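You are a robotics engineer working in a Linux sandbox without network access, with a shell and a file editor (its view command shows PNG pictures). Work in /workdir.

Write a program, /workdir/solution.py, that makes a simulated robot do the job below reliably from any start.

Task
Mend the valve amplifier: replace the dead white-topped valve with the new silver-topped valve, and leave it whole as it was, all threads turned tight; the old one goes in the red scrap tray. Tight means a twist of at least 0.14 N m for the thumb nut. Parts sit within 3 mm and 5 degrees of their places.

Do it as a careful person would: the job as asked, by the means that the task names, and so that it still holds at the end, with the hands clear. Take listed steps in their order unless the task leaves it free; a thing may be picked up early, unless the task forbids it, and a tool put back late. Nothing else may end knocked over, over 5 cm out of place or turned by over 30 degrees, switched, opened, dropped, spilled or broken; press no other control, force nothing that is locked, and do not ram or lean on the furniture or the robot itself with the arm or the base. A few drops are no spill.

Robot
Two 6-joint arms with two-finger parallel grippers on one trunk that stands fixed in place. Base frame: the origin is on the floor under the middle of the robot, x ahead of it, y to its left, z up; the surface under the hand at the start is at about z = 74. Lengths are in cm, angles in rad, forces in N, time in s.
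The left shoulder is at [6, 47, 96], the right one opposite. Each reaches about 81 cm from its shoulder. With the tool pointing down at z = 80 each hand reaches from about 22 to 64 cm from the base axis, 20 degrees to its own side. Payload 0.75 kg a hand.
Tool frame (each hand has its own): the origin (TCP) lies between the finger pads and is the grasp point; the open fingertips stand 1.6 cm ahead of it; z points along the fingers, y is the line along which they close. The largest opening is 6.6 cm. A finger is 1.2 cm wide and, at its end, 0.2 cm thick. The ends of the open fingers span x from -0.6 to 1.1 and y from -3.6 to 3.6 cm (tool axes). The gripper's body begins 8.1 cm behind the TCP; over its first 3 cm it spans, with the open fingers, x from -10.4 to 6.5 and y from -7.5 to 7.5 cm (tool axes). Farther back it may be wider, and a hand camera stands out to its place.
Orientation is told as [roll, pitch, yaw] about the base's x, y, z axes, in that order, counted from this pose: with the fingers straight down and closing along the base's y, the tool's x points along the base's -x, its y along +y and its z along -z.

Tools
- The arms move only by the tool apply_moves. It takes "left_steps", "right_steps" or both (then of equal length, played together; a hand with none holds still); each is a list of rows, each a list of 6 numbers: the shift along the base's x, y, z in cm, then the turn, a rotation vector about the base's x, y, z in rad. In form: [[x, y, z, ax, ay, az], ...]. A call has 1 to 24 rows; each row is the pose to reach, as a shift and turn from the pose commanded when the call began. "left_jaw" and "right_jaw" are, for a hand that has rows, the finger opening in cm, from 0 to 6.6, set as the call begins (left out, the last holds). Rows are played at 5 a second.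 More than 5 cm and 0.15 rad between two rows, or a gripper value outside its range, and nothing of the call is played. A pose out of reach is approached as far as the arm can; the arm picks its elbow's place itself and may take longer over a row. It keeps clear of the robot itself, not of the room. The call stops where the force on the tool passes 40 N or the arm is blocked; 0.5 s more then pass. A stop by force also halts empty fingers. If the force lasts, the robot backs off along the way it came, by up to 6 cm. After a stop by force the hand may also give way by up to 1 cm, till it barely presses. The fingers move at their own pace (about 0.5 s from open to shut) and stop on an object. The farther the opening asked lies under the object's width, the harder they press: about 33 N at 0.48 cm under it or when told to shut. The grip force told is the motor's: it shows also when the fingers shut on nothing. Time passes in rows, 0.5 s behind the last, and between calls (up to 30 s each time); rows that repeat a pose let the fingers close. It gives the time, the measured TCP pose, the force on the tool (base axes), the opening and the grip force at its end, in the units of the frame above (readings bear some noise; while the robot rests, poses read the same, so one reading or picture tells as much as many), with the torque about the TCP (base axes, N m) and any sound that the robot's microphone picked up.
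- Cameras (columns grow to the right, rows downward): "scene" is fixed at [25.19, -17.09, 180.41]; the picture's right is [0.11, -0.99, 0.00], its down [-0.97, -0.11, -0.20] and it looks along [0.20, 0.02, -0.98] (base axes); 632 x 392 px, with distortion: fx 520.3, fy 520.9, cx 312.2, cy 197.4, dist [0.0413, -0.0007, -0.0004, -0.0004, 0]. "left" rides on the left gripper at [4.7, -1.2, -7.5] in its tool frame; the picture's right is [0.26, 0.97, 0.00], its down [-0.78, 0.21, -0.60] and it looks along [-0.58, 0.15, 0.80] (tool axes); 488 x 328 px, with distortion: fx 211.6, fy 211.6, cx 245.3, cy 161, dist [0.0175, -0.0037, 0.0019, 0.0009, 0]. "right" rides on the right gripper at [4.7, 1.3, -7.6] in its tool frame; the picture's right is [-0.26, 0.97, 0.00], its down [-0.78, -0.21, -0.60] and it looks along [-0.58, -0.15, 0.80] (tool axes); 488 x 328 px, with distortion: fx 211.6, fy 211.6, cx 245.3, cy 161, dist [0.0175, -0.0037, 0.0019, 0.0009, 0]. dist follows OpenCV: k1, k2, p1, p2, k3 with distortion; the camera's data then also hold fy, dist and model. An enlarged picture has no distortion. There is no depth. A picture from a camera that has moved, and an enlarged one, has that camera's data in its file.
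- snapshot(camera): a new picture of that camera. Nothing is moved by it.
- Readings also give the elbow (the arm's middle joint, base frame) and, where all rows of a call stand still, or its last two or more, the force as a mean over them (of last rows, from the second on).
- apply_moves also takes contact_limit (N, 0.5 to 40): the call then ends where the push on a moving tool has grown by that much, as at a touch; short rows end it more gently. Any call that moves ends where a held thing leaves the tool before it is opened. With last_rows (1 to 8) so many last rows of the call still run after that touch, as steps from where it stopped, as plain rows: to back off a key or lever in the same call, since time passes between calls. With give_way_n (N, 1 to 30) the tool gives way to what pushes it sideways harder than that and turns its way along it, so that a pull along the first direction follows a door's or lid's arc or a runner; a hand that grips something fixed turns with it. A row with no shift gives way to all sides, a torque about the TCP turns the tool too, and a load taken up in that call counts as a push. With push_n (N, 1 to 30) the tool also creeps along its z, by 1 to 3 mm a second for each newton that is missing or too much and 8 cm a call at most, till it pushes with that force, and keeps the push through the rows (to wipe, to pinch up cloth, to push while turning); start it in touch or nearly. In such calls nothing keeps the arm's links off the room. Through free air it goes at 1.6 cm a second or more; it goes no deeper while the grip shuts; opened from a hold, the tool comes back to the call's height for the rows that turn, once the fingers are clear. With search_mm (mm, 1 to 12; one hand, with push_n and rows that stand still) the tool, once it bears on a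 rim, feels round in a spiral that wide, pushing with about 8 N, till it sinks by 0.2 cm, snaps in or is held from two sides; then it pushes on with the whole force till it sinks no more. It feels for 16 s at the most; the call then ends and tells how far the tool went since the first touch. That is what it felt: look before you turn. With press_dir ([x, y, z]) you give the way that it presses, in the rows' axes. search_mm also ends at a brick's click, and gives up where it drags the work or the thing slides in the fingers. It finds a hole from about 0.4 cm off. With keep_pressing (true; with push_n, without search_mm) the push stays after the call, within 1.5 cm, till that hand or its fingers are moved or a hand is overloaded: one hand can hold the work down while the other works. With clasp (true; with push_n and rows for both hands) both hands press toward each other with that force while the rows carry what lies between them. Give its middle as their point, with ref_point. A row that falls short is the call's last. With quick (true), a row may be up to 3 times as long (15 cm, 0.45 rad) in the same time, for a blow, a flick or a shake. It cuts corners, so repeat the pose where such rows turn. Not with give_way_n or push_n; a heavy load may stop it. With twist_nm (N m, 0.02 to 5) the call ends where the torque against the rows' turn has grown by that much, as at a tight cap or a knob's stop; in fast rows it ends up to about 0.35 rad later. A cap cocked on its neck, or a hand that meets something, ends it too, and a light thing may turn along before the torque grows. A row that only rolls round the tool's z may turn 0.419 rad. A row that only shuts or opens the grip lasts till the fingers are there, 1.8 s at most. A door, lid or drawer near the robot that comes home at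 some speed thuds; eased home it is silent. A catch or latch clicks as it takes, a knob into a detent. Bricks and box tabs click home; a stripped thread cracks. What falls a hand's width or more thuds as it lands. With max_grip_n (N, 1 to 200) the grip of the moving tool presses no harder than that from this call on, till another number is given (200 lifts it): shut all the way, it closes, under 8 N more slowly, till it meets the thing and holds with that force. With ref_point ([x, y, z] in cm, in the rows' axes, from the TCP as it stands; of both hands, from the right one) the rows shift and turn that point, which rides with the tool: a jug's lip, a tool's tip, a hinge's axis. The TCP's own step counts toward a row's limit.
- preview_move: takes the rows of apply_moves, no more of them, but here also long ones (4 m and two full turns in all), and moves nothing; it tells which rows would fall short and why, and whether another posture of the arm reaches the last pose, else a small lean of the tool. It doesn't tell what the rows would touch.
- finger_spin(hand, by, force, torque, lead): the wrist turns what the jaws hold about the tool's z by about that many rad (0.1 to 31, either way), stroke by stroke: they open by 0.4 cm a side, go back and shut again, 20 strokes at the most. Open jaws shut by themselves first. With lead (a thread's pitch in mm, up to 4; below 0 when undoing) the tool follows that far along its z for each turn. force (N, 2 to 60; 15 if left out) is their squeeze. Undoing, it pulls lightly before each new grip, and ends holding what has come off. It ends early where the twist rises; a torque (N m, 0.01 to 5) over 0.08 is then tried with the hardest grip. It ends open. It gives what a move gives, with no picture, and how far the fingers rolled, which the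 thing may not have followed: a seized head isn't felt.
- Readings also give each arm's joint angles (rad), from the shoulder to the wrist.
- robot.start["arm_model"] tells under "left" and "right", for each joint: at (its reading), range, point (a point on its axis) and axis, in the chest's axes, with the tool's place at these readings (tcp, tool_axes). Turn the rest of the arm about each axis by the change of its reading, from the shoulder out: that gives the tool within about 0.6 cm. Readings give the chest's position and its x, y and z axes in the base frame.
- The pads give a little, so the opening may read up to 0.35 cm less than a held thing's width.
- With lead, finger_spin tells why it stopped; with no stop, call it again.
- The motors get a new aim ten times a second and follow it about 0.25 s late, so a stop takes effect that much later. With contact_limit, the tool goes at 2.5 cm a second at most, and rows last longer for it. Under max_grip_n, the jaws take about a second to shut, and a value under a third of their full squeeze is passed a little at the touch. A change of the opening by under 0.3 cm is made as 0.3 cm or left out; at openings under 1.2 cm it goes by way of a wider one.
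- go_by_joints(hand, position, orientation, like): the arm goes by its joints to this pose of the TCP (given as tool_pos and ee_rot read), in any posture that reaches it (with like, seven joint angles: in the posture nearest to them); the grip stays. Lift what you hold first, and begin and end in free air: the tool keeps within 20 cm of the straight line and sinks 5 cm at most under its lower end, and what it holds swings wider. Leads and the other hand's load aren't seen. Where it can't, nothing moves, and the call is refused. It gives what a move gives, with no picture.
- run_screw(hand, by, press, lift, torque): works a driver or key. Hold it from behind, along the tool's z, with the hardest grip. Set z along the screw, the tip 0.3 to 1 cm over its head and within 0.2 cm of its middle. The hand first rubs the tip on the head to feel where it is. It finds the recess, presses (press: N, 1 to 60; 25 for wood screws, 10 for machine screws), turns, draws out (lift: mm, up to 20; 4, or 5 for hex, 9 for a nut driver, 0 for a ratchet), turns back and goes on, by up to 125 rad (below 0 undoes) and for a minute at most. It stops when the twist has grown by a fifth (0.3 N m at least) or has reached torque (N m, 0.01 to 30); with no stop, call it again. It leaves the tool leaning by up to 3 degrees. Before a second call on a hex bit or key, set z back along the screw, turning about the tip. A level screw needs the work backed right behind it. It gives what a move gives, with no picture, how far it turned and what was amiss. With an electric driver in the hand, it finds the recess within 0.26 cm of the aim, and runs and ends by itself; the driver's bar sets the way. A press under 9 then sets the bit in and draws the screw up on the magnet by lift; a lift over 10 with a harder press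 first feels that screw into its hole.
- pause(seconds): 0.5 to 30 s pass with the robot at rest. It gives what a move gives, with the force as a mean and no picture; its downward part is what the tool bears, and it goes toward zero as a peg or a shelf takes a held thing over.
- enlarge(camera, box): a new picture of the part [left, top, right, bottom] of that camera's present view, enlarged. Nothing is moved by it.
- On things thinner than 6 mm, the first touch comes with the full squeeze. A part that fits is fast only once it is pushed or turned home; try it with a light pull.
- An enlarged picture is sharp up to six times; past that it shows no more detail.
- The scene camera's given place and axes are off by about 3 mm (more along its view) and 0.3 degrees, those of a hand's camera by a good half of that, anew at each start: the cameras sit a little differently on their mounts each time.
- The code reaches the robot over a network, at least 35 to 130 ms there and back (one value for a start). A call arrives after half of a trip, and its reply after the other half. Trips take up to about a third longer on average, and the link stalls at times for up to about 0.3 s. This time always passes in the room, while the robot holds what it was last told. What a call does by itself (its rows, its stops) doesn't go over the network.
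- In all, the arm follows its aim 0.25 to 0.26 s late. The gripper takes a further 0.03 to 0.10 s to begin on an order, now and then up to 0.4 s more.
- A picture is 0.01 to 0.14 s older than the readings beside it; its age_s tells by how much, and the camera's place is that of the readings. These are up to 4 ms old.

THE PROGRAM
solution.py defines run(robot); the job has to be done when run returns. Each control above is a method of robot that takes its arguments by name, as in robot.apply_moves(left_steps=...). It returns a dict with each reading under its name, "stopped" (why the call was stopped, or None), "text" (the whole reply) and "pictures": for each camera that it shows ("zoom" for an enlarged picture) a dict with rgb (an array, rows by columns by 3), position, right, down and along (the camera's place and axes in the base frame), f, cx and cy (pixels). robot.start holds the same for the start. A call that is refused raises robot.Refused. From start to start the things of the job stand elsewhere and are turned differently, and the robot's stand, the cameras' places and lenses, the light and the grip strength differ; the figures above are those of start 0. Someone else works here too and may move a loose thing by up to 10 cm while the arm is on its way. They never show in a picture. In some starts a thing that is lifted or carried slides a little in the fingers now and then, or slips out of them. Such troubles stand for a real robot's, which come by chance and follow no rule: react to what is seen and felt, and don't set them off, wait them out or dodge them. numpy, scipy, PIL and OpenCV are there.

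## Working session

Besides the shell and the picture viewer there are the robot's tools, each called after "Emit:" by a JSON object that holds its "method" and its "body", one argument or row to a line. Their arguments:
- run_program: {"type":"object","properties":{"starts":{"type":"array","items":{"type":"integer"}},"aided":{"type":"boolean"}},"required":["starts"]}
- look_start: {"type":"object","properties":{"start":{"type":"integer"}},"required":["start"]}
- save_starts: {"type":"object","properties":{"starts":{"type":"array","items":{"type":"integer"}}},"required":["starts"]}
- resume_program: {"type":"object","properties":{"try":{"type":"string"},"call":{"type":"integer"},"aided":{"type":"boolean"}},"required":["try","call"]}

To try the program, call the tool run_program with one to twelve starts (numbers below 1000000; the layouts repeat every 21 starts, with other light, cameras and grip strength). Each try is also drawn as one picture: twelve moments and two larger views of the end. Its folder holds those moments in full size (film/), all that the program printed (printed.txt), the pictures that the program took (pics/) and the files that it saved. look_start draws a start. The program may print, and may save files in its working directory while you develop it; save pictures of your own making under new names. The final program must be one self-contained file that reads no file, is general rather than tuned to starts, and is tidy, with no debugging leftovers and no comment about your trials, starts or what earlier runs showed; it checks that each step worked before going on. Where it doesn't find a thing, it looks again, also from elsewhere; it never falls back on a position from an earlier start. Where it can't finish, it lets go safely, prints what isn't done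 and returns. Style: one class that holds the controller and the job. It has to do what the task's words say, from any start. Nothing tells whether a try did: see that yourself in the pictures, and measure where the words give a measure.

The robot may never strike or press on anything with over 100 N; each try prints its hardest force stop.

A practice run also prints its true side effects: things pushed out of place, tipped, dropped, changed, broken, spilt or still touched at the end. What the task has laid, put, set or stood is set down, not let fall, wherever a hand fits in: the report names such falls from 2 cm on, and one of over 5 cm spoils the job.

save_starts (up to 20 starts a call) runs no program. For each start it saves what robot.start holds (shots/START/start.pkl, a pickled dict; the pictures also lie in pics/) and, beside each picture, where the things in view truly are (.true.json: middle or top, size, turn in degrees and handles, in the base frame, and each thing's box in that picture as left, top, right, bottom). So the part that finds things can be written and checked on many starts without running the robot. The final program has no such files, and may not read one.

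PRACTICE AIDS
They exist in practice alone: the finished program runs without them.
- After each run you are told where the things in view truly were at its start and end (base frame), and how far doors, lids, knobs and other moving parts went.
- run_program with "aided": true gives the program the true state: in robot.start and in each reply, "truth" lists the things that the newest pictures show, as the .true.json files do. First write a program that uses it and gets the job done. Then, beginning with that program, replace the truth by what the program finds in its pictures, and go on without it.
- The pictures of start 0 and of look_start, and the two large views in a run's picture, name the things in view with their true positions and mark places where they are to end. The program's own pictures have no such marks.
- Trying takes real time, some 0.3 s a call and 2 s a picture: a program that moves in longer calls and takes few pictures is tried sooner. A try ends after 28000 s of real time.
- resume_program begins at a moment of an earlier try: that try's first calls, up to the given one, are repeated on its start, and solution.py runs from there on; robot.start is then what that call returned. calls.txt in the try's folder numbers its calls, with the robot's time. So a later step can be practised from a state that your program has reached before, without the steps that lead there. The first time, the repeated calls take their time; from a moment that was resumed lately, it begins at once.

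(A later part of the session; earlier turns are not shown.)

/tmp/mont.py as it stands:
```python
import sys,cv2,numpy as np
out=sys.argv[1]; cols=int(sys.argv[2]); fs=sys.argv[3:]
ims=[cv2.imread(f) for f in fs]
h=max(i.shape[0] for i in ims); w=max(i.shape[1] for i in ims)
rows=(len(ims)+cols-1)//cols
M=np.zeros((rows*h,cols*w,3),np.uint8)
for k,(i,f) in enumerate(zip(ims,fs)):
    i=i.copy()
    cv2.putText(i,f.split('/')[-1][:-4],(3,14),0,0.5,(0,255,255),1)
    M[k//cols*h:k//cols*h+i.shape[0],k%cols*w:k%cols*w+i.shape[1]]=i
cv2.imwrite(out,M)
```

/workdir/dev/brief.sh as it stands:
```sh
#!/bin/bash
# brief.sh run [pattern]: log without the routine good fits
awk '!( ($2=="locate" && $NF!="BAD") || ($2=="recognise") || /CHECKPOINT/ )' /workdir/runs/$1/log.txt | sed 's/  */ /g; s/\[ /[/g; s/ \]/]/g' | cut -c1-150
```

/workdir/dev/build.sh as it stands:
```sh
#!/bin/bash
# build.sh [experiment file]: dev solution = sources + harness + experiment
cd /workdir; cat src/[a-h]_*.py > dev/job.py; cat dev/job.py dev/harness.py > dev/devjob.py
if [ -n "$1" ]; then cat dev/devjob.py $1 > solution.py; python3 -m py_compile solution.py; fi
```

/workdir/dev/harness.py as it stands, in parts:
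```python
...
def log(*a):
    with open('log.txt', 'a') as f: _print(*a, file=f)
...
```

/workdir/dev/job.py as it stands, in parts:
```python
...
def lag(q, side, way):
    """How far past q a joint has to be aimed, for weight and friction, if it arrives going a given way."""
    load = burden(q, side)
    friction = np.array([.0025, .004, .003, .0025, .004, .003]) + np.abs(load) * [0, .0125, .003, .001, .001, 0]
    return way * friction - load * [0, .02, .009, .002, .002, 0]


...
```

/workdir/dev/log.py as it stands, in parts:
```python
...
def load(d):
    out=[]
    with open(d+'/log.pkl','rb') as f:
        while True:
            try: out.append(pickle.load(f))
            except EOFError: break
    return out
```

```bash
cd /workdir && cat > dev/plays.py <<'EOF'
import pickle,sys,numpy as np
sys.path.insert(0,'/workdir/dev')
from job import lag, forward
np.set_printoptions(precision=1,suppress=True,linewidth=220)
def plays(run):
    f=open(f'/workdir/runs/{run}/log.pkl','rb'); last=None
    while True:
        try: n,name,k,r=pickle.load(f)
        except Exception: break
        if name in('apply_moves','go_by_joints'): last=r
        if name=='note' and 'play' in k: yield n,k,last
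if __name__=='__main__':
    run,a,b=sys.argv[1],int(sys.argv[2]),int(sys.argv[3])
    for n,k,r in plays(run):
        if a<=n<=b:
            side=1 if k['play']=='right' else -1
            print(n,'/'.join(k['by'])[:26].ljust(26),'jaw',str(k['jaw'])[:4].ljust(4),'q1,2 %.3f %.3f'%tuple(k['q'][1:3]),'dq',1e3*(k['q']-k['q0'])[:5],'dc',1e3*(k['c']-k['c0'])[:5],'c-q-lag0',1e3*(k['c']-k['q']-lag(k['q'],side,0))[:5],'z %.2f'%r[k['play']+'_tool_pos'][2])
EOF
python3 dev/plays.py 031_start45 100 151
```

```text
102 follow/travel/approach     jaw 3.3  q1,2 0.892 0.611 dq [  519.  1368. -1464.     5.   -17.] dc [  523.5  1359.3 -1469.3     2.4   -18.2] c-q-lag0 [ 0.2 10.2  2.8  1.1 -4.4] z 92.52
105 follow/glide/approach      jaw None q1,2 0.909 0.606 dq [-4. 17. -5. -3. 15.] dc [-6.5 10.2 12.3 -7.3  7.9] c-q-lag0 [ -2.3   3.4  20.1  -3.2 -11.5] z 91.56
106 follow/glide/approach      jaw None q1,2 0.948 0.609 dq [ -2.  39.   3.  -2. -24.] dc [  0.   44.    0.1   0.1 -20.8] c-q-lag0 [-0.3  8.5 17.1 -1.2 -8.4] z 89.18
107 inch/trim/trim             jaw None q1,2 0.946 0.620 dq [-1. -2. 11.  5. -5.] dc [ 0.   0.   0.  12.7 15.1] c-q-lag0 [ 0.7 10.5  6.1  6.6 11.7] z 88.98
108 follow/glide/trim          jaw None q1,2 0.922 0.602 dq [  1. -24. -18.  -3.  24.] dc [  5.  -62.5  -0.  -12.6   3.6] c-q-lag0 [  4.7 -28.   24.1  -3.   -8.7] z 90.95
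109 follow/glide/trim          jaw None q1,2 0.944 0.609 dq [  0.  22.   7.  -4. -19.] dc [  0.   57.8   0.    0.1 -14.5] c-q-lag0 [ 4.7  7.8 17.1  1.1 -4.2] z 89.43
110 inch/trim/trim             jaw None q1,2 0.946 0.614 dq [ 0.  2.  5. 14. 12.] dc [ 0.   0.   0.  15.  14.9] c-q-lag0 [ 4.7  5.8 12.   2.1 -1.3] z 89.09
111 follow/glide/trim          jaw None q1,2 0.923 0.604 dq [  2. -23. -10. -10.   4.] dc [  0.  -60.7  -0.  -14.9  -8. ] c-q-lag0 [  2.7 -31.9  22.1  -2.8 -13.2] z 90.77
112 follow/glide/trim          jaw None q1,2 0.942 0.614 dq [  0.  19.  10.  -4. -14.] dc [ 0.  57.8  0.   0.  -6.1] c-q-lag0 [ 2.7  6.9 12.1  1.2 -5.3] z 89.35
113 inch/trim/trim             jaw None q1,2 0.942 0.625 dq [ 0.  0. 11.  9. -9.] dc [0.  0.  0.  9.5 0. ] c-q-lag0 [2.7 6.9 1.1 1.7 3.7] z 89.03
114 inch/trim/trim             jaw None q1,2 0.942 0.616 dq [ 0.  0. -9. -2. 17.] dc [ 0.   0.   0.  -9.6  9.3] c-q-lag0 [ 2.7  6.8 10.1 -5.8 -4.1] z 89.29
115 stroke/stroke/spin         jaw 0    q1,2 0.941 0.618 dq [-2. -1.  2. -2. -3.] dc [ -2.7  -6.8 -10.1   5.8   4.1] c-q-lag0 [ 2.  1. -2.  2.  3.] z 89.36
116 stroke/stroke/regrip       jaw 3.3  q1,2 0.939 0.607 dq [  0.  -2. -11.   2.   9.] dc [0. 0. 0. 0. 0.] c-q-lag0 [ 2.  3.  9.  0. -6.] z 89.71
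117 follow/glide/trim          jaw None q1,2 0.915 0.628 dq [  0. -24.  21.  -2. -25.] dc [  2.9 -40.3  10.   -4.9 -10.8] c-q-lag0 [  4.9 -13.2  -1.8  -2.9   8.3] z 90.57
118 follow/glide/trim          jaw None q1,2 0.934 0.630 dq [ 0. 19.  2. -3. -5.] dc [  0.   57.7 -12.2   0.    1.6] c-q-lag0 [  4.9  25.5 -16.1   0.1  14.8] z 89.37
119 inch/trim/trim             jaw None q1,2 0.942 0.623 dq [ 2.  8. -7.  9. 14.] dc [ 0.   0.   0.  14.4  3.8] c-q-lag0 [ 2.9 17.5 -9.1  5.5  4.5] z 89.04
120 follow/glide/trim          jaw None q1,2 0.906 0.627 dq [  0. -36.   4.  -7.  -5.] dc [ -0.  -61.3  -0.1 -14.4   3.9] c-q-lag0 [  2.9  -7.8 -13.1  -1.9  13.5] z 91.14
121 follow/glide/trim          jaw None q1,2 0.941 0.621 dq [  0.  35.  -6.  -2. -12.] dc [  0.   57.7   0.1   0.  -14.6] c-q-lag0 [ 2.9 15.  -7.1  0.1 10.9] z 89.31
122 inch/trim/trim             jaw None q1,2 0.944 0.618 dq [ 0.  3. -3.  5. 27.] dc [ 0.   0.   0.   9.  22.2] c-q-lag0 [ 2.9 11.9 -4.2  4.   6. ] z 89.10
123 inch/trim/trim             jaw None q1,2 0.948 0.613 dq [  0.   4.  -5.   0. -17.] dc [  0.    0.    0.   -6.5 -18.8] c-q-lag0 [ 2.9  8.   0.9 -2.5  4.2] z 89.09
124 inch/trim/trim             jaw None q1,2 0.949 0.613 dq [ 2.  1.  0. -7.  4.] dc [ 0.   0.   0.  -1.2 18.5] c-q-lag0 [ 0.9  7.   0.9  3.3 18.7] z 89.02
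125 stroke/stroke/spin         jaw 0    q1,2 0.942 0.620 dq [-2. -7.  7.  0.  3.] dc [ -0.9  -7.   -0.9  -3.3 -18.7] c-q-lag0 [ 2.  7. -7.  0. -3.] z 89.17
126 stroke/stroke/regrip       jaw 3.3  q1,2 0.941 0.614 dq [ 2. -1. -6.  0. -5.] dc [0. 0. 0. 0. 0.] c-q-lag0 [ 0.  8. -1. -0.  2.] z 89.48
127 stroke/stroke/spin         jaw 0    q1,2 0.942 0.614 dq [ 0.  1.  0. -2.  2.] dc [0. 0. 0. 0. 0.] c-q-lag0 [ 0.  7. -1.  2.  0.] z 89.33
128 stroke/stroke/regrip       jaw 3.3  q1,2 0.953 0.581 dq [  0.  11. -33.   0.  15.] dc [0. 0. 0. 0. 0.] c-q-lag0 [  0.   -3.9  32.    2.  -15. ] z 89.82
129 inch/trim/trim             jaw None q1,2 0.953 0.597 dq [ 0.  0. 16.  0.  7.] dc [ 0.   0.   0.   4.9 21. ] c-q-lag0 [ 0.  -4.  16.   6.9 -1. ] z 89.22
130 follow/glide/trim          jaw None q1,2 0.908 0.623 dq [  0. -45.  26.   4.  -9.] dc [ -4.1 -56.4  13.1   2.3  -7.9] c-q-lag0 [ -4.1 -15.6   3.1   5.1   0.1] z 91.11
131 follow/glide/trim          jaw None q1,2 0.937 0.611 dq [ -2.  29. -12.   2. -10.] dc [  0.   57.7 -12.2  -0.  -14.3] c-q-lag0 [-2.1 13.3  2.9  3.1 -4.2] z 89.74
132 stroke/stroke/spin         jaw 0    q1,2 0.935 0.616 dq [ 0. -2.  5.  0. -3.] dc [  2.1 -13.3  -2.9  -3.1   4.2] c-q-lag0 [ 0.  2. -5. -0.  3.] z 89.73
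133 stroke/stroke/regrip       jaw 3.3  q1,2 0.934 0.618 dq [ 0. -1.  2.  0.  0.] dc [0. 0. 0. 0. 0.] c-q-lag0 [ 0.  3. -7. -0.  3.] z 89.72
134 stroke/stroke/spin         jaw 0    q1,2 0.932 0.620 dq [ 2. -2.  2. -2. -2.] dc [0. 0. 0. 0. 0.] c-q-lag0 [-2.  5. -9.  2.  5.] z 89.80
135 stroke/stroke/regrip       jaw 3.3  q1,2 0.932 0.618 dq [-2.  0. -2.  2.  2.] dc [0. 0. 0. 0. 0.] c-q-lag0 [ 0.  5. -7. -0.  3.] z 89.87
136 stroke/stroke/spin         jaw 0    q1,2 0.935 0.607 dq [  2.   3. -11.  -2.  10.] dc [0. 0. 0. 0. 0.] c-q-lag0 [-2.  2.  4.  2. -7.] z 89.93
137 stroke/stroke/regrip       jaw 3.3  q1,2 0.935 0.609 dq [ 0.  0.  2.  2. -9.] dc [0. 0. 0. 0. 0.] c-q-lag0 [-2.  2.  2. -0.  2.] z 89.92
138 inch/trim/trim             jaw None q1,2 0.935 0.606 dq [-2.  0. -3. -4. 19.] dc [ 0.   0.   0.  -6.3 14.8] c-q-lag0 [ 0.   1.9  5.  -2.3 -2.3] z 89.99
139 stroke/stroke/spin         jaw 0    q1,2 0.929 0.614 dq [ 2. -6.  8. -2. -3.] dc [ 0.  -1.9 -5.   2.3  2.3] c-q-lag0 [-2.  6. -8.  2.  3.] z 90.18
140 stroke/stroke/regrip       jaw 3.3  q1,2 0.929 0.616 dq [-2.  0.  2.  0. -7.] dc [0. 0. 0. 0. 0.] c-q-lag0 [  0.   6. -10.   2.  10.] z 90.10
141 stroke/stroke/spin         jaw 0    q1,2 0.934 0.592 dq [  0.   5. -24.   2.  23.] dc [0. 0. 0. 0. 0.] c-q-lag0 [  0.   1.  14.   0. -13.] z 90.53
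142 set_jaw/grasp/grasp        jaw 0    q1,2 0.934 0.592 dq [0. 0. 0. 0. 0.] dc [0. 0. 0. 0. 0.] c-q-lag0 [  0.   1.  14.   0. -13.] z 90.52
143 inch/lower/comes_off       jaw None q1,2 0.930 0.590 dq [ 2. -4. -2.  2.  1.] dc [  0.  -40.5   0.    0.    0. ] c-q-lag0 [ -2.  -35.5  16.   -2.  -14. ] z 90.84
145 inch/lower/comes_off       jaw None q1,2 0.925 0.599 dq [  0.  -5.   9.  -4. -21.] dc [ 0.  59.2  0.   0.   0. ] c-q-lag0 [-2.  28.7  7.1  2.   7. ] z 90.87
146 stroke/stroke/regrip       jaw 3.3  q1,2 0.934 0.593 dq [ 0.  9. -6.  0. -1.] dc [  2.  -28.7  -7.1  -2.   -7. ] c-q-lag0 [ 0. -9.  6.  0.  1.] z 90.57
147 follow/glide/trim          jaw None q1,2 0.911 0.621 dq [  0. -23.  28.   4.   3.] dc [ -4.1 -26.6  27.1   9.2  -1.4] c-q-lag0 [ -4.1 -12.7   5.1   5.1  -3.4] z 90.96
148 follow/glide/trim          jaw None q1,2 0.948 0.613 dq [ -4.  37.  -8.   2. -17.] dc [  0.   57.7   0.    0.  -14.6] c-q-lag0 [-0.1  8.1 13.1  3.1 -1. ] z 89.04
149 follow/glide/trim          jaw None q1,2 0.925 0.595 dq [  4. -23. -18.   0.  28.] dc [  5.  -65.8  -0.    0.   16.8] c-q-lag0 [  0.9 -34.8  31.1   3.1 -12.2] z 91.03
150 follow/glide/trim          jaw None q1,2 0.939 0.614 dq [ -2.  14.  19.   1. -26.] dc [ -5.   57.7   0.   -0.  -14.1] c-q-lag0 [-2.1  9.  12.1  2.1 -0.3] z 89.56
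151 stroke/stroke/spin         jaw 0    q1,2 0.941 0.611 dq [-9.  2. -3. -5.  1.] dc [-6.9 16.5 -5.8 -7.1  1.5] c-q-lag0 [ 0.  23.6  9.3  0.1  0.2] z 89.52
```

```bash
cd /workdir && python3 - <<'EOF'
import pickle,numpy as np,sys
sys.path.insert(0,'dev')
from job import *
np.set_printoptions(precision=3,suppress=True,linewidth=200)
f=open('runs/031_start45/log.pkl','rb')
while True:
    try: n,name,k,r=pickle.load(f)
    except Exception: break
    if n in (143,145) and name=='apply_moves':
        print(n,np.array(k['left_steps'])[-1]); print(r['text']); print([x for x in r if not x.startswith(('left','right'))])
    if n==0 and name=='start':
        for j in r['arm_model']['left']['joints']: print(j)
EOF
```

```text
Traceback (most recent call last):
  File "<stdin>", line 12, in <module>
KeyError: 'joints'
```

```bash
cd /workdir && python3 /tmp/mont.py /tmp/m.png 3 runs/031_start45/v029.png runs/031_start45/i030.jpg runs/031_start45/v031.png runs/031_start45/v033.png runs/031_start45/v035.png runs/031_start45/v037.png; for r in 021_start16 030_start42 030_start54 030_start62; do echo $r; grep -n "====\|left the tool\|heard" runs/$r/log.txt | grep -B1 "left the tool\|thud" | cut -c1-130 | head -8; done
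```

```text
021_start16
1:[167s c98] ==== 3 undo the left nut
18:     STOPPED: stopped in row 6 (left hand): the held thing left the tool; the commanded pose is now the measured one ['time: 38
19:[386s c174] RECOVER <run_path>.Trouble: the left arm was stopped (stopped in row 6 (left hand): the held thing left the tool; t
24:     STOPPED: stopped in row 17 (left hand): the held thing left the tool; the commanded pose is now the measured one ['time: 4
25:[402s c185] RECOVER <run_path>.Trouble: the left arm was stopped (stopped in row 17 (left hand): the held thing left the tool; 
030_start42
318:[718s c474] ==== 15 tighten the right nut
344:     STOPPED: stopped in row 18 (right hand): the held thing left the tool; the commanded pose is now the measured one ['time:
345:[813s c510] RECOVER <run_path>.Trouble: the right arm was stopped (stopped in row 18 (right hand): the held thing left the too
350:     STOPPED: stopped in row 18 (right hand): the held thing left the tool; the commanded pose is now the measured one ['time:
351:[835s c520] RECOVER <run_path>.Trouble: the right arm was stopped (stopped in row 18 (right hand): the held thing left the too
356:     STOPPED: stopped in row 13 (right hand): the held thing left the tool; the commanded pose is now the measured one ['time:
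357:[857s c530] RECOVER <run_path>.Trouble: the right arm was stopped (stopped in row 13 (right hand): the held thing left the too
364:     STOPPED: stopped in row 18 (right hand): the held thing left the tool; the commanded pose is now the measured one ['time:
030_start54
316:[725s c476] ==== 15 tighten the right nut
342:     STOPPED: stopped in row 18 (right hand): the held thing left the tool; the commanded pose is now the measured one ['time:
343:[831s c518] RECOVER <run_path>.Trouble: the right arm was stopped (stopped in row 18 (right hand): the held thing left the too
348:     STOPPED: stopped in row 11 (right hand): the held thing left the tool; the commanded pose is now the measured one ['time:
349:[856s c533] RECOVER <run_path>.Trouble: the right arm was stopped (stopped in row 11 (right hand): the held thing left the too
354:     STOPPED: stopped in row 12 (right hand): the held thing left the tool; the commanded pose is now the measured one ['time:
355:[877s c548] RECOVER <run_path>.Trouble: the right arm was stopped (stopped in row 12 (right hand): the held thing left the too
360:     STOPPED: stopped in row 18 (right hand): the held thing left the tool; the commanded pose is now the measured one ['time:
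030_start62
87:[228s c129] ==== 3 undo the left nut
114:     STOPPED: stopped in row 14 (left hand): the held thing left the tool; the commanded pose is now the measured one ['time: 
115:[369s c193] RECOVER <run_path>.Trouble: the left arm was stopped (stopped in row 14 (left hand): the held thing left the tool;
126:     STOPPED: stopped in row 18 (left hand): the held thing left the tool; the commanded pose is now the measured one ['time: 
127:[424s c219] RECOVER <run_path>.Trouble: the left arm was stopped (stopped in row 18 (left hand): the held thing left the tool;
--
341:[934s c572] ==== 14 put the cage back
347:     STOPPED: stopped in row 5 (right hand): the held thing left the tool; the commanded pose is now the measured one ['time: 
```

View /tmp/m.png

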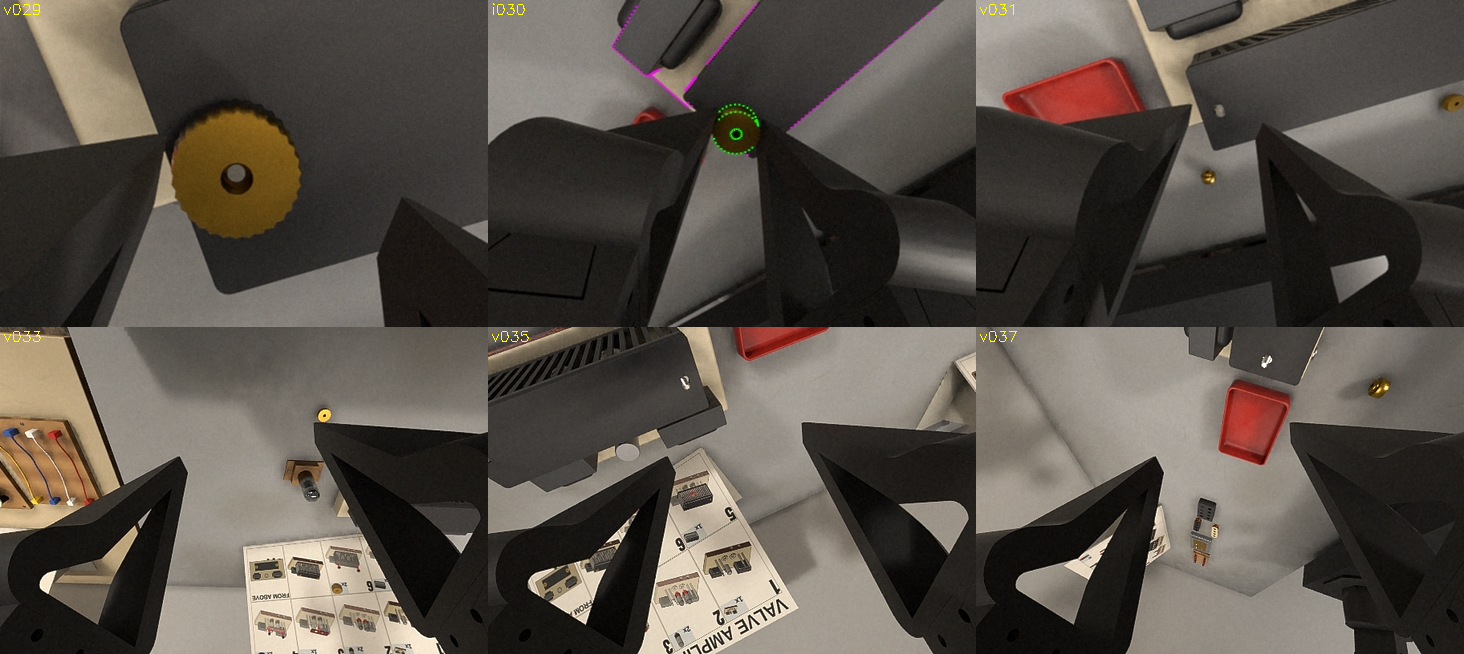

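```bash
cd /workdir && for r in 031_start43 031_start44 031_start46; do echo $r; dev/brief.sh $r | sed -n '/==== 3/,/==== 4/p' | grep "trim\|stroke\|height\|inspect" | cut -c1-110 | head -22; done; dev/brief.sh 031_start44 | sed -n '/==== 16/,$p' | cut -c1-120
```

```text
031_start43
 trim [-0.09 -0.06 -0.44] -> [0.01 -0. -0.18] [3.2 -2.6 -0.2] 2 calls
[202s c113] stroke -2.87 2.11 0.0 [4.1 4.4 -1.1]
 trim [0.19 0.01 0.06] -> [0.19 0.01 0.06] [3.4 -2.9 -0.] 0 calls
[210s c115] stroke -2.87 2.07 -0.06 [-6.6 -7.5 0.5]
 trim [-0. 0.09 -0.21] -> [-0. 0.09 -0.21] [3.3 -2.9 0.3] 0 calls
[219s c117] stroke -2.87 2.07 -0.02 [-9.9 -10.6 -0.2]
 trim [-0.02 0.14 -0.22] -> [-0.02 0.14 -0.22] [3.4 -2.8 0.6] 0 calls
[228s c119] stroke -2.88 2.05 -0.04 [-2. -1.5 0.3]
 trim [0.06 0.11 -0.08] -> [0.06 0.11 -0.08] [3.6 -2.9 0.5] 0 calls
[237s c121] stroke -2.87 2.07 -0.05 [12. 13.4 6.7]
 trim [-0.03 0.18 0.02] -> [-0.03 0.18 0.02] [3.6 -2.9 0.4] 0 calls
[246s c123] stroke -2.87 2.11 -0.04 [-8.4 -10.8 -1.]
 trim [0.02 0.19 0.01] -> [0.02 0.19 0.01] [3.6 -3.1 0.5] 0 calls
[255s c125] stroke -2.88 2.07 -0.01 [2.6 3.2 9.8]
 trim [0.05 0.22 -0.03] -> [-0.14 -0.1 -0.21] [2.9 -2.6 0.3] 1 calls
[265s c128] stroke -2.88 2.07 0.01 [0.3 0.8 0.]
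 v34 inspect left nut 0.71 n44 [0. -0.01 -0.03] [0. -0. -0.] 
[268s c131] height left nut seen 1.49 joints [0.04 0.3 1.38] force [15.6 18.5 0.6]
 v35 inspect left nut 0.57 n44 [-0.01 -0.01 0.01] [0. 0.3 -0.] 
031_start44
 trim [0.16 -0.05 0.12] -> [0.03 0. -0.13] [-4.4 -4.1 0.2] 3 calls
[190s c104] stroke 2.87 2.07 -0.05 [13.4 -15.1 5.4]
 trim [0.13 0. 0.22] -> [0.13 0. 0.22] [-4.6 -4.4 0.5] 0 calls
[200s c106] stroke 2.87 2.07 -0.04 [9.9 -10.5 7.3]
 trim [0.04 0. -0.07] -> [0.04 0. -0.07] [-4.5 -4.2 0.3] 0 calls
[210s c108] stroke 2.87 2.07 -0.03 [3. -2.7 -0.6]
 trim [0.04 0.15 -0.24] -> [0.04 0.15 -0.24] [-4.3 -4.2 0.3] 0 calls
[219s c110] stroke 2.87 2.07 -0.04 [-8.7 8.8 -0.2]
 trim [0.07 0.06 -0.21] -> [0.07 0.06 -0.21] [-4.4 -4.2 0.2] 0 calls
[229s c112] stroke 2.87 2.11 -0.04 [5.3 -6.4 0.4]
 trim [0.01 0.03 -0.29] -> [0.01 0.03 -0.29] [-4.4 -4.2 0.3] 0 calls
[238s c114] stroke 2.87 2.07 -0.05 [2.1 -2.7 0.7]
 trim [0.07 0.06 -0.42] -> [-0. 0.11 -0.2] [-4.5 -4.4 -0.1] 2 calls
[249s c118] stroke 2.87 2.11 0.02 [-6.1 5.6 0.3]
 trim [-0. 0.2 -0.34] -> [0.01 0.04 -0.03] [-4.7 -4.4 -0.1] 2 calls
[260s c122] stroke 2.87 2.07 -0.03 [13. -13.1 6.4]
 v29 inspect left nut 0.59 n40 [-0.15 0.02 0.] [0. 0.2 0.] 
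[263s c125] height left nut seen 1.22 joints [0.15 -0.09 1.18] force [2.2 -1.8 -4.9]
 v30 inspect left nut 0.66 n39 [-0.17 0.01 0.02] [-0. 0.2 0.] 
031_start46
 trim [0.09 0.01 -0.2] -> [-0.08 0.17 -0.54] [-2. -2.3 -0.2] 7 calls
[214s c122] stroke 2.86 2.07 -0.05 [13.1 -14.3 5.7]
 trim [0.14 0.22 -0.09] -> [0.08 -0.03 0.13] [-3.1 -2.7 0.] 1 calls
[223s c125] stroke 2.87 2.07 -0.01 [-13.5 15.3 -8.2]
 trim [0.15 -0.02 -0.] -> [0.15 -0.02 -0.] [-3.2 -2.8 0.4] 0 calls
[232s c127] stroke 2.87 2.12 -0.04 [12.8 -13.8 2.4]
 trim [0.12 -0.08 0.02] -> [0.12 -0.08 0.02] [-3.2 -2.8 0.] 0 calls
[241s c129] stroke 2.87 2.07 -0.02 [1.4 -0.3 0.6]
 trim [0.13 -0.09 0.04] -> [0.13 -0.09 0.04] [-3.3 -2.9 0.3] 0 calls
[249s c131] stroke 2.87 2.07 -0.03 [10.4 -12.2 4.7]
 trim [0.16 -0.09 0.14] -> [0.16 -0.09 0.14] [-3.4 -3. 0.4] 0 calls
[258s c133] stroke 2.87 2.07 -0.01 [12.2 -14.5 7.]
 trim [0.19 -0.12 0.16] -> [-0.02 0.08 -0.07] [-2.9 -2.5 0.] 1 calls
[267s c136] stroke 2.88 2.07 -0.02 [-0.1 1.2 1.8]
 trim [-0.02 0.08 -0.26] -> [-0.02 0.08 -0.26] [-2.9 -2.5 0.7] 0 calls
[276s c138] stroke 2.87 2.12 -0.01 [-4.3 4.1 0.7]
 v35 inspect left nut 0.63 n47 [-0.11 0. 0.03] [0. 0.2 0.] 
[279s c141] height left nut seen 1.33 joints [0.19 -0.14 1.23] force [11.6 -13.6 -1.6]
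 v36 inspect left nut 0.67 n45 [-0.17 0.01 0.1] [-0. -0.7 0.] 
[746s c481] ==== 16 tighten the left nut
[746s c481] plan left nut 5.86 0.2s left [0.89 0.66 1.64 0.02 0.9 -0.68] -> [0. 7.8 13.5] [0.82 0.93 0.62 0.02 1.53 0.03
 v121 spot left nut 0.64 n72 [-11.98 15.93 -0.01] by [0.17 -0.05 -0.01] [-0.1 0. 0.] 
 trim [0. -0.01 -0.13] -> [-0.1 0.12 -0.19] [0.2 0.2 0.2] 1 calls
[758s c489] grasp left nut 2.07 [-2. 2.2 -0.1]
 v123 inspect left nut 0.61 n95 [-0.04 0. 0.1] [-0. -0.1 -0.] 
 v125 inspect left nut 0.55 n93 [-0.03 -0.01 0.09] [0. 0.1 0.] 
 trim [0.24 -0.05 0.14] -> [0.01 -0.02 0.31] [-4.7 -4.4 0.] 4 calls
 v126 inspect left nut 0.66 n41 [0.01 -0.01 0.11] [0. -0.2 0.] 
[782s c506] height left nut seen 0.66 joints [-0.07 -0.12 0.6] force [0. -0.7 2.5]
[786s c507] stroke -2.87 2.07 0.02 [-12.4 14.3 -10.1]
 trim [0.16 -0.45 0.27] -> [-0.09 -0.11 0.1] [-4.5 -4.3 -0.5] 1 calls
[796s c510] stroke -2.88 2.07 0.05 [-0.1 0.9 0.4]
 trim [-0.04 -0.18 0.37] -> [0.06 0.02 -0.05] [-4.4 -4.1 -0.2] 4 calls
[811s c516] stroke -2.87 2.07 0.0 [12.5 -14.6 4.7]
 trim [0.05 -0.14 0.24] -> [0.05 -0.14 0.24] [-4.6 -4.3 -0.5] 0 calls
[821s c518] stroke -2.87 2.07 0.04 [10.7 -12.1 4.7]
 trim [-0.03 -0.06 0.22] -> [-0.03 -0.06 0.22] [-4.4 -4. -0.4] 0 calls
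[830s c520] stroke -2.87 2.07 -0.01 [2.8 -3.1 -1.1]
 trim [0.03 -0.12 0.41] -> [0.06 0.02 -0.28] [-4.3 -4. 0.2] 4 calls
[845s c526] stroke -2.87 2.07 0.04 [-4.8 4. -0.2]
 trim [0.12 -0.05 -0.02] -> [0.12 -0.05 -0.02] [-4.4 -4.1 -0.2] 0 calls
[870s c552] tighten False [0.07 0.05 0.02 0.09 0.06 0.07 0.06 0.02 0.04 0.03 0.07 0.04 0.05 0.04 0.04 0.04 0.01 0.04 0.0
 trim [0.04 -0.14 -0.17] -> [0.04 -0.14 -0.17] [-4.5 -4.2 -0.5] 0 calls
[878s c556] tighten True [0.25 0.22] 2.07 33.2
[886s c560] END
```

```bash
cd /workdir && dev/brief.sh 030_start62 | sed -n '/==== 3/,/==== 4/p' | cut -c1-120 | head -48; dev/brief.sh 031_start43 | sed -n '/==== 7/,/==== 8/p' | cut -c1-140; python3 dev/plays.py 031_start43 200 212
```

```text
[228s c129] ==== 3 undo the left nut
[228s c129] plan left nut 6.92 0.1s left [0.82 0.93 0.62 0.07 1.51 0.07] -> [0. 7.8 13.5] [0.82 0.93 0.62 0.07 1.51 0.07
 v36 spot left nut 0.54 n66 [0.01 7.81 13.56] by [0.01 0.01 0.06] [0. -0.1 -0.] 
 trim [0.16 -0.07 -0.11] -> [0.08 0.04 0.35] [-2.4 -2.6 -0.1] 8 calls
[259s c146] stroke False 2.87 2.07 0.0 [-3.7 3.3 0.1]
 trim [0.09 -0.19 0.95] -> [0.1 0.09 -0.24] [-2.2 -2.1 0.2] 8 calls
[276s c156] stroke False 2.87 2.09 -0.04 [10.7 -13. 6.]
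 trim [-0.01 -0.03 -0.42] -> [-0.09 0.07 -0.08] [-2.5 -2.3 0.1] 2 calls
[287s c160] stroke False 2.87 2.11 -0.01 [7.2 -7.7 3.5]
 trim [-0.07 0.01 -0.05] -> [-0.07 0.01 -0.05] [-2.7 -2.3 0.1] 0 calls
[296s c162] stroke False 2.87 2.07 0.01 [5. -4.8 0.1]
 trim [-0.01 -0.06 0.44] -> [-0.04 0.07 -0.12] [-2.4 -2.3 0.1] 6 calls
[312s c170] stroke False 2.88 2.07 -0.01 [-4.1 3.7 -0.7]
 trim [-0. -0.04 -0.39] -> [0.01 -0.05 0.06] [-3. -2.7 -0.] 2 calls
[322s c174] stroke False 2.87 2.05 -0.06 [14.1 -14.4 6.4]
 trim [0.03 -0.11 0.29] -> [0.03 -0.11 0.29] [-3.3 -2.9 0.4] 0 calls
[331s c176] stroke False 2.87 2.07 -0.01 [4.4 -3.4 3.5]
 trim [-0. -0.03 0.25] -> [-0. -0.03 0.25] [-3.2 -2.9 0.3] 0 calls
[340s c178] stroke False 2.88 2.11 -0.03 [3. -2.6 1.5]
 trim [-0.07 -0.13 0.05] -> [-0.07 -0.13 0.05] [-3.1 -2.8 0.2] 0 calls
[349s c180] stroke False 2.87 2.09 0.03 [2.5 -1.4 1.2]
[350s c181] grasp left nut 2.09 [-0.3 -0.8 0.6]
 v37 inspect left nut 0.60 n43 [0. 0.01 0.04] [0. 0.4 0.] 
[351s c183] height left nut seen 0.28 joints [-0.02 0.01 0.38] force [17.1 -17.8 -0.6]
 trim [0.09 -0.14 0.47] -> [-0.07 0.1 0.11] [-2.5 -2.4 0.2] 7 calls
 STOPPED: stopped in row 14 (left hand): the held thing left the tool; the commanded pose is now the measured one ['time
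[369s c193] RECOVER <run_path>.Trouble: the left arm was stopped (stopped in row 14 (left hand): the held thing left the
[372s c196] plan left nut 6.30 0.1s left [0.81 0.92 0.62 0.07 1.52 0.26] -> [0. 7.8 14.] [0.81 0.92 0.62 0.07 1.52 0.26]
 v39 spot left nut 0.46 n70 [0.01 7.77 14.11] by [0.01 -0.03 0.11] [-0. 0.1 0.] 
 trim [-0.01 -0.05 -0.29] -> [-0.02 -0. -0.11] [-0.6 -0.3 0.1] 4 calls
[391s c207] stroke False 2.87 2.07 -0.01 [2.4 -0.8 0.1]
 trim [0.13 0.05 0.33] -> [-0.03 0. -0.14] [-0.4 -0.2 0.] 6 calls
[406s c215] stroke False 2.87 2.09 -0.17 [13.1 -14.9 4.4]
 trim [-0.03 0. -0.19] -> [-0.03 0. -0.19] [-0.5 -0.2 0.3] 0 calls
[415s c217] stroke False 2.87 2.11 0.04 [-1.5 2. 2.5]
 trim [0.05 0.09 -0.15] -> [0.05 0.09 -0.15] [-0.5 -0.3 0.4] 0 calls
 STOPPED: stopped in row 18 (left hand): the held thing left the tool; the commanded pose is now the measured one ['time
[424s c219] RECOVER <run_path>.Trouble: the left arm was stopped (stopped in row 18 (left hand): the held thing left the
[427s c222] plan left nut 4.04 0.1s left [0.82 0.93 0.62 0.07 1.57 0.26] -> [0. 7.8 13.72] [0.82 0.93 0.62 0.07 1.57 0.2
 v41 spot left nut 0.32 n71 [-0.07 7.81 13.81] by [-0.07 0.01 0.09] [-0.1 0. 0.] 
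 trim [0.15 -0.02 0.43] -> [0.01 -0.01 -0.24] [0.1 0.1 -0.2] 2 calls
[447s c231] stroke False 2.85 2.09 -0.2 [14.6 -14.3 3.2]
 trim [0.13 -0.02 -0.06] -> [0.13 -0.02 -0.06] [-0. -0.3 0.3] 0 calls
[456s c233] stroke False 2.87 2.07 -0.02 [4.5 -2.9 8.9]
 trim [0.21 -0.12 0.49] -> [0.09 0. -0.05] [-0.1 -0.2 0.] 6 calls
[471s c241] stroke False 2.87 2.05 -0.03 [11.3 -11. 2.7]
 trim [0.2 0.04 0.16] -> [0.08 0.06 0.04] [-0.2 -0.1 0.] 1 calls
[481s c244] stroke False 2.88 2.11 0.01 [-3.1 3. -1.5]
[360s c198] ==== 7 lift the retainer off
[360s c198] plan retainer 1.27 0.3s right [0.82 0.95 0.72 -0.16 1.65 -0.67] -> [-12. -33. 0.] [0.34 0.36 2.36 -0.47 0.54 -0.7]
 v54 spot retainer 0.80 n197 [-0.01 -0. 11.03] by [-0.01 -0. 0.01] [-0.1 -0. 0.1] 
[376s c210] RECOVER <run_path>.Trouble: the right hand does not get to its place
[378s c212] plan retainer 1.27 0.1s right [0.82 0.95 0.72 -0.16 1.65 -0.67] -> [-12. -33. 0.] [0.34 0.36 2.36 -0.48 0.54 -0.7]
 v56 spot retainer 0.80 n200 [-0.01 0. 11.03] by [-0.01 0. 0.01] [-0.1 -0. 0.1] 
 trim [0.03 -0.03 -0.22] -> [0.03 -0.03 -0.22] [-0.1 0.1 0.1] 0 calls
[384s c218] grasp retainer 3.51 [-5.8 -6.1 -1.8]
 v57 locate r 0.00 n0 far 0.0 [0. 0. 0.] [0. 0. 0.] BAD
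 v57 inspect retainer 0.71 n169 [0.18 -0.01 0.04] [-0.1 -0.5 -0.1] 
[396s c225] release retainer off [-0.03 0.06 0.37] force [-9.8 -0.3 26.6]
 v58 locate r 0.00 n0 far 0.0 [0. 0. 0.] [0. 0. 0.] BAD
 v59 spot retainer 0.73 n205 [-12.01 -32.8 -0.02] by [-0.01 0.2 -0.02] [-0.1 0. 0.7] 
[398s c229] ==== 8 find the dead valve
202 follow/glide/approach      jaw None q1,2 0.949 0.689 dq [  2.  -2.  33.  -3. -35.] dc [  0.4 -32.1  27.7  -7.2 -33.1] c-q-lag0 [  0.9 -20.3   5.8  -4.7  -0.3] z 87.14
203 follow/glide/approach      jaw None q1,2 0.960 0.707 dq [ -3.  11.  18.  -2. -25.] dc [ -5.   41.6  26.6   1.2 -31.5] c-q-lag0 [-1.1 10.3 14.4 -1.5 -6.8] z 86.08
204 inch/trim/trim             jaw None q1,2 0.960 0.714 dq [0. 0. 7. 9. 2.] dc [ 0.   0.   0.  10.1 12.9] c-q-lag0 [-1.1 10.2  7.4 -0.4  4.1] z 85.80
205 follow/glide/trim          jaw None q1,2 0.948 0.675 dq [  0. -12. -39.  -7.  38.] dc [  5.  -42.9 -45.9 -11.2  36. ] c-q-lag0 [  3.9 -20.6   0.6  -4.6   2.1] z 87.61
206 follow/glide/trim          jaw None q1,2 0.956 0.703 dq [  0.   8.  28.   0. -36.] dc [ -0.   41.4  40.9   1.3 -42.3] c-q-lag0 [ 3.8 12.8 13.4 -3.3 -4.1] z 86.29
207 inch/trim/trim             jaw None q1,2 0.958 0.714 dq [ 1.  2. 11.  0.  5.] dc [ 0.  -0.   0.   8.3 12.6] c-q-lag0 [ 2.8 10.8  2.3  5.   3.5] z 86.00
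208 inch/trim/trim             jaw None q1,2 0.963 0.705 dq [ 2.  5. -9.  1. -5.] dc [  0.    0.    0.    0.  -17.9] c-q-lag0 [ 0.8  5.8 11.4  4.  -9.5] z 85.89
209 inch/trim/trim             jaw None q1,2 0.963 0.709 dq [ 0.  0.  4. -7.  5.] dc [  0.    0.    0.  -11.1  11.6] c-q-lag0 [ 0.8  5.8  7.3 -0.1 -2.8] z 85.85
210 inch/trim/trim             jaw None q1,2 0.963 0.723 dq [  0.   0.  14.   7. -24.] dc [  0.    0.    0.    6.3 -13.3] c-q-lag0 [ 0.8  5.8 -6.7 -0.7  7.9] z 85.35
211 set_jaw/recover/recover    jaw 5.95 q1,2 0.963 0.721 dq [ 0.  0. -2.  0.  1.] dc [-0.8 -5.8  6.7  0.7 -7.9] c-q-lag0 [ 0.  0.  2.  0. -1.] z 85.38
212 follow/glide/rise          jaw None q1,2 0.944 0.660 dq [  0. -19. -61.  -5.  79.] dc [  0.  -31.5 -81.9  -5.6  90.9] c-q-lag0 [  0.  -12.5 -18.8  -0.6  10.9] z 88.35
```

```bash
cd /workdir && sed -n '138,150p' runs/031_start45/calls.txt | cut -c1-150; cat > /tmp/exp.py <<'EOF'
def run(robot):
    def show(tag, r):
        z = robot.enlarge(camera='left', box=[150, 60, 338, 186])
        t = [(np.array(t['centre']), t.get('tilt'), t.get('yaw')) for t in z.get('truth', []) if 'nut' in t['name']]
        print(tag, np.delete(r['left_joint angles'], 2).round(3).tolist(), r['left_tool_pos'], r['left_contact_force'], r['left_grip_width'], t, r.get('heard'), r['stopped'])
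    show('start', robot.start)
    for k in range(5):
        show('up', robot.apply_moves(left_steps=[[0, 0, .4, 0, 0, 0], [0, 0, .8, 0, 0, 0]]))
EOF
dev/build.sh /tmp/exp.py
```

```text
138 276.4 s apply_moves
139 280.7 s apply_moves
140 285.2 s apply_moves
141 289.6 s apply_moves
142 290.6 s apply_moves
143 292.3 s apply_moves
144 292.4 s enlarge
145 294.6 s apply_moves
146 299.0 s apply_moves
147 300.0 s apply_moves
148 301.5 s apply_moves
149 302.8 s apply_moves
150 304.2 s apply_moves
```

Emit:
{"method": "resume_program", "body": {
  "try": "031_start45",
  "call": 142,
  "aided": true
}}

```text
start 45: the program ran to its end; ended at 297 s after 11 calls; force stops 0; side effects: amp nut0 is still touched; picture: runs/032_start45/film.png
truly, at the start (base frame, cm): valve cage middle [45.7, -5.0, 82.6], turned -90.0 degrees; silver-topped valve middle [37.1, -30.9, 75.5], turned -127.0 degrees; thumb nut middle [45.7, 2.8, 88.2], turned -90.0 degrees; thumb nut middle [45.7, -12.8, 88.2], turned -90.0 degrees; dead white-topped valve middle [45.7, -7.4, 81.1], turned -90.0 degrees; amp scrap top [46.0, 18.2, 74.4], turned -90.0 degrees; amplifier chassis middle [47.9, -5.0, 81.3], turned -90.0 degrees; red scrap tray middle [46.0, 18.2, 75.4], turned -90.0 degrees
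truly, at the end (base frame, cm): valve cage middle [45.6, -4.9, 82.6], turned -90.0 degrees; silver-topped valve middle [45.6, -27.1, 79.1], turned -58.0 degrees; thumb nut middle [45.9, 2.7, 93.1], turned 54.0 degrees; thumb nut middle [33.4, -26.1, 74.7], turned 162.0 degrees; amp scrap top [46.0, 18.2, 74.4], turned -90.0 degrees; amplifier chassis middle [47.9, -5.0, 81.3], turned -90.0 degrees; red scrap tray middle [46.0, 18.2, 75.4], turned -90.0 degrees; amplifier leaflet middle [75.9, -16.0, 87.3], turned -77.0 degrees
start [0.855, 0.934, 0.592, -0.035, 1.524, 2.873] [45.49, 2.54, 90.52] [-13.4, 13.7, -1.5] 2.09 [(array([45.7,  2.8, 88.9]), 3, 54.0), (array([ 33.4, -26.1,  74.7]), 0, 162.0)] None None
up [0.855, 0.935, 0.557, -0.035, 1.546, 2.873] [45.61, 2.41, 91.52] [-12.9, 15.6, -3.0] 2.09 [(array([45.8,  2.6, 89.9]), 4, 54.0), (array([ 33.4, -26.1,  74.7]), 0, 162.0)] None None
up [0.855, 0.937, 0.534, -0.035, 1.571, 2.873] [45.53, 2.5, 92.1] [-11.2, 12.7, -3.7] 2.09 [(array([45.8,  2.7, 90.5]), 4, 54.0), (array([ 33.4, -26.1,  74.7]), 0, 162.0)] None None
up [0.855, 0.935, 0.51, -0.033, 1.595, 2.873] [45.48, 2.56, 92.86] [-11.3, 12.6, -2.8] 2.09 [(array([45.7,  2.8, 91.2]), 4, 54.0), (array([ 33.4, -26.1,  74.7]), 0, 162.0)] None None
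up [0.855, 0.963, 0.421, -0.033, 1.653, 2.873] [45.61, 2.5, 93.87] [-10.6, 12.8, -2.2] 2.09 [(array([45.8,  2.7, 92.3]), 4, 54.0), (array([ 33.4, -26.1,  74.7]), 0, 162.0)] None None
up [0.855, 1.004, 0.318, -0.033, 1.717, 2.873] [45.6, 2.45, 94.68] [-8.2, 8.4, -0.5] 2.09 [(array([45.9,  2.7, 93.1]), 4, 54.0), (array([ 33.4, -26.1,  74.7]), 0, 162.0)] None None
```

```bash
cd /workdir && cat > /tmp/exp.py <<'EOF'
def run(robot):
    f = open('/workdir/runs/031_start45/log.pkl', 'rb'); K = {}
    while True:
        try: n, name, k, r = pickle.load(f)
        except Exception: break
        if name == 'apply_moves': K[n] = k
    def show(tag, r):
        z = robot.enlarge(camera='left', box=[150, 60, 338, 186])
        t = [(np.array(t['centre']), t.get('tilt')) for t in z.get('truth', []) if 'nut' in t['name']][:1]
        print(tag, r['time'], np.delete(r['left_joint angles'], 2).round(3).tolist(), r['left_tool_pos'], r['left_contact_force'], r['left_grip_width'], t, r.get('heard'), r['stopped'])
    print(np.array(K[143]['left_steps']).round(3).tolist())
    r = robot.apply_moves(**K[143]); show('143', r); print(r['text'][-600:])
    for k in range(3):
        show('wait', robot.pause(seconds=.5))
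    show('still', robot.apply_moves(left_steps=[[0] * 6] * 2))
    show('145', robot.apply_moves(**K[145]))
    show('wait', robot.pause(seconds=.5))
EOF
dev/build.sh /tmp/exp.py
```

```text
(no output)
```

Emit:
{"method": "resume_program", "body": {
  "try": "031_start45",
  "call": 142,
  "aided": true
}}

```text
start 45: the program ran to its end; ended at 300 s after 14 calls; force stops 0; side effects: amp nut0 is still touched; picture: runs/033_start45/film.png
truly, at the start (base frame, cm): valve cage middle [45.7, -5.0, 82.6], turned -90.0 degrees; silver-topped valve middle [37.1, -30.9, 75.5], turned -127.0 degrees; thumb nut middle [45.7, 2.8, 88.2], turned -90.0 degrees; thumb nut middle [45.7, -12.8, 88.2], turned -90.0 degrees; dead white-topped valve middle [45.7, -7.4, 81.1], turned -90.0 degrees; amp scrap top [46.0, 18.2, 74.4], turned -90.0 degrees; amplifier chassis middle [47.9, -5.0, 81.3], turned -90.0 degrees; red scrap tray middle [46.0, 18.2, 75.4], turned -90.0 degrees
truly, at the end (base frame, cm): valve cage middle [45.6, -4.9, 82.6], turned -90.0 degrees; silver-topped valve middle [45.6, -27.1, 79.1], turned -58.0 degrees; thumb nut middle [45.9, 2.6, 89.3], turned 54.0 degrees; thumb nut middle [33.4, -26.1, 74.7], turned 162.0 degrees; amplifier chassis middle [47.9, -5.0, 81.3], turned -90.0 degrees; red scrap tray middle [46.0, 18.2, 75.4], turned -90.0 degrees; amplifier leaflet middle [75.9, -16.0, 87.3], turned -77.0 degrees
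[[0.054, -0.062, 1.378, -0.017, -0.015, 0.0], [0.062, -0.071, 1.64, -0.021, -0.018, -0.0], [0.069, -0.08, 1.901, -0.024, -0.021, -0.0], [0.076, -0.087, 2.162, -0.027, -0.024, -0.0], [0.081, -0.094, 2.424, -0.031, -0.027, -0.0]]
143 292.3 [0.857, 0.93, 0.59, -0.033, 1.525, 2.878] [45.49, 2.51, 90.82] [4.7, -4.9, -6.0] 2.09 [(array([45.8,  2.7, 89.5]), 4)] None None
ip_width: 2.09
left_gripper_force: 33.0
left_joint angles: [0.857, 0.93, 0.0, 0.59, -0.033, 1.525, 2.878]
left_elbow: [24.12, 26.1, 109.2]
right_tool_pos: [27.06, -39.86, 104.6]
right_ee_rot: [0.004, -0.024, 0.211]
right_contact_force: [-0.1, -0.7, -0.3]
right_torque: [-0.01, 0.02, 0.0]
right_grip_width: 6.55
right_gripper_force: 0.1
right_joint angles: [0.326, -0.468, 0.0, 2.07, 0.0, 1.517, 0.113]
right_elbow: [-1.81, -49.59, 125.5]
left joints allow a turn about the tool's z of: [5.934, -0.175]
chest position: [0.01, 0.0, 95.99]
chest axes: [[1.0, 0.0, 0.0], [0.0, 1.0, 0.0], [0.0, 0.0, 1.0]]
wait 293.5 [0.857, 0.923, 0.586, -0.033, 1.522, 2.878] [45.57, 2.39, 91.36] [12.4, -14.0, -0.7] 2.09 [(array([45.8,  2.6, 89.7]), 4)] None None
wait 294.8 [0.857, 0.922, 0.588, -0.033, 1.522, 2.878] [45.57, 2.39, 91.4] [11.8, -13.4, -0.7] 2.09 [(array([45.9,  2.6, 89.8]), 4)] None None
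wait 296.0 [0.857, 0.922, 0.588, -0.035, 1.522, 2.878] [45.58, 2.39, 91.45] [12.3, -13.3, -0.9] 2.09 [(array([45.9,  2.6, 89.8]), 5)] None None
still 297.2 [0.857, 0.92, 0.588, -0.035, 1.52, 2.878] [45.59, 2.39, 91.49] [9.9, -12.7, -0.3] 2.09 [(array([45.9,  2.6, 89.9]), 5)] None None
145 299.0 [0.855, 0.927, 0.595, -0.035, 1.511, 2.878] [45.64, 2.37, 90.91] [-10.6, 11.5, 7.5] 2.09 [(array([45.9,  2.6, 89.3]), 3)] None None
wait 300.2 [0.857, 0.927, 0.593, -0.035, 1.513, 2.878] [45.64, 2.37, 90.91] [-10.1, 11.8, 7.3] 2.09 [(array([45.9,  2.6, 89.3]), 3)] None None
```

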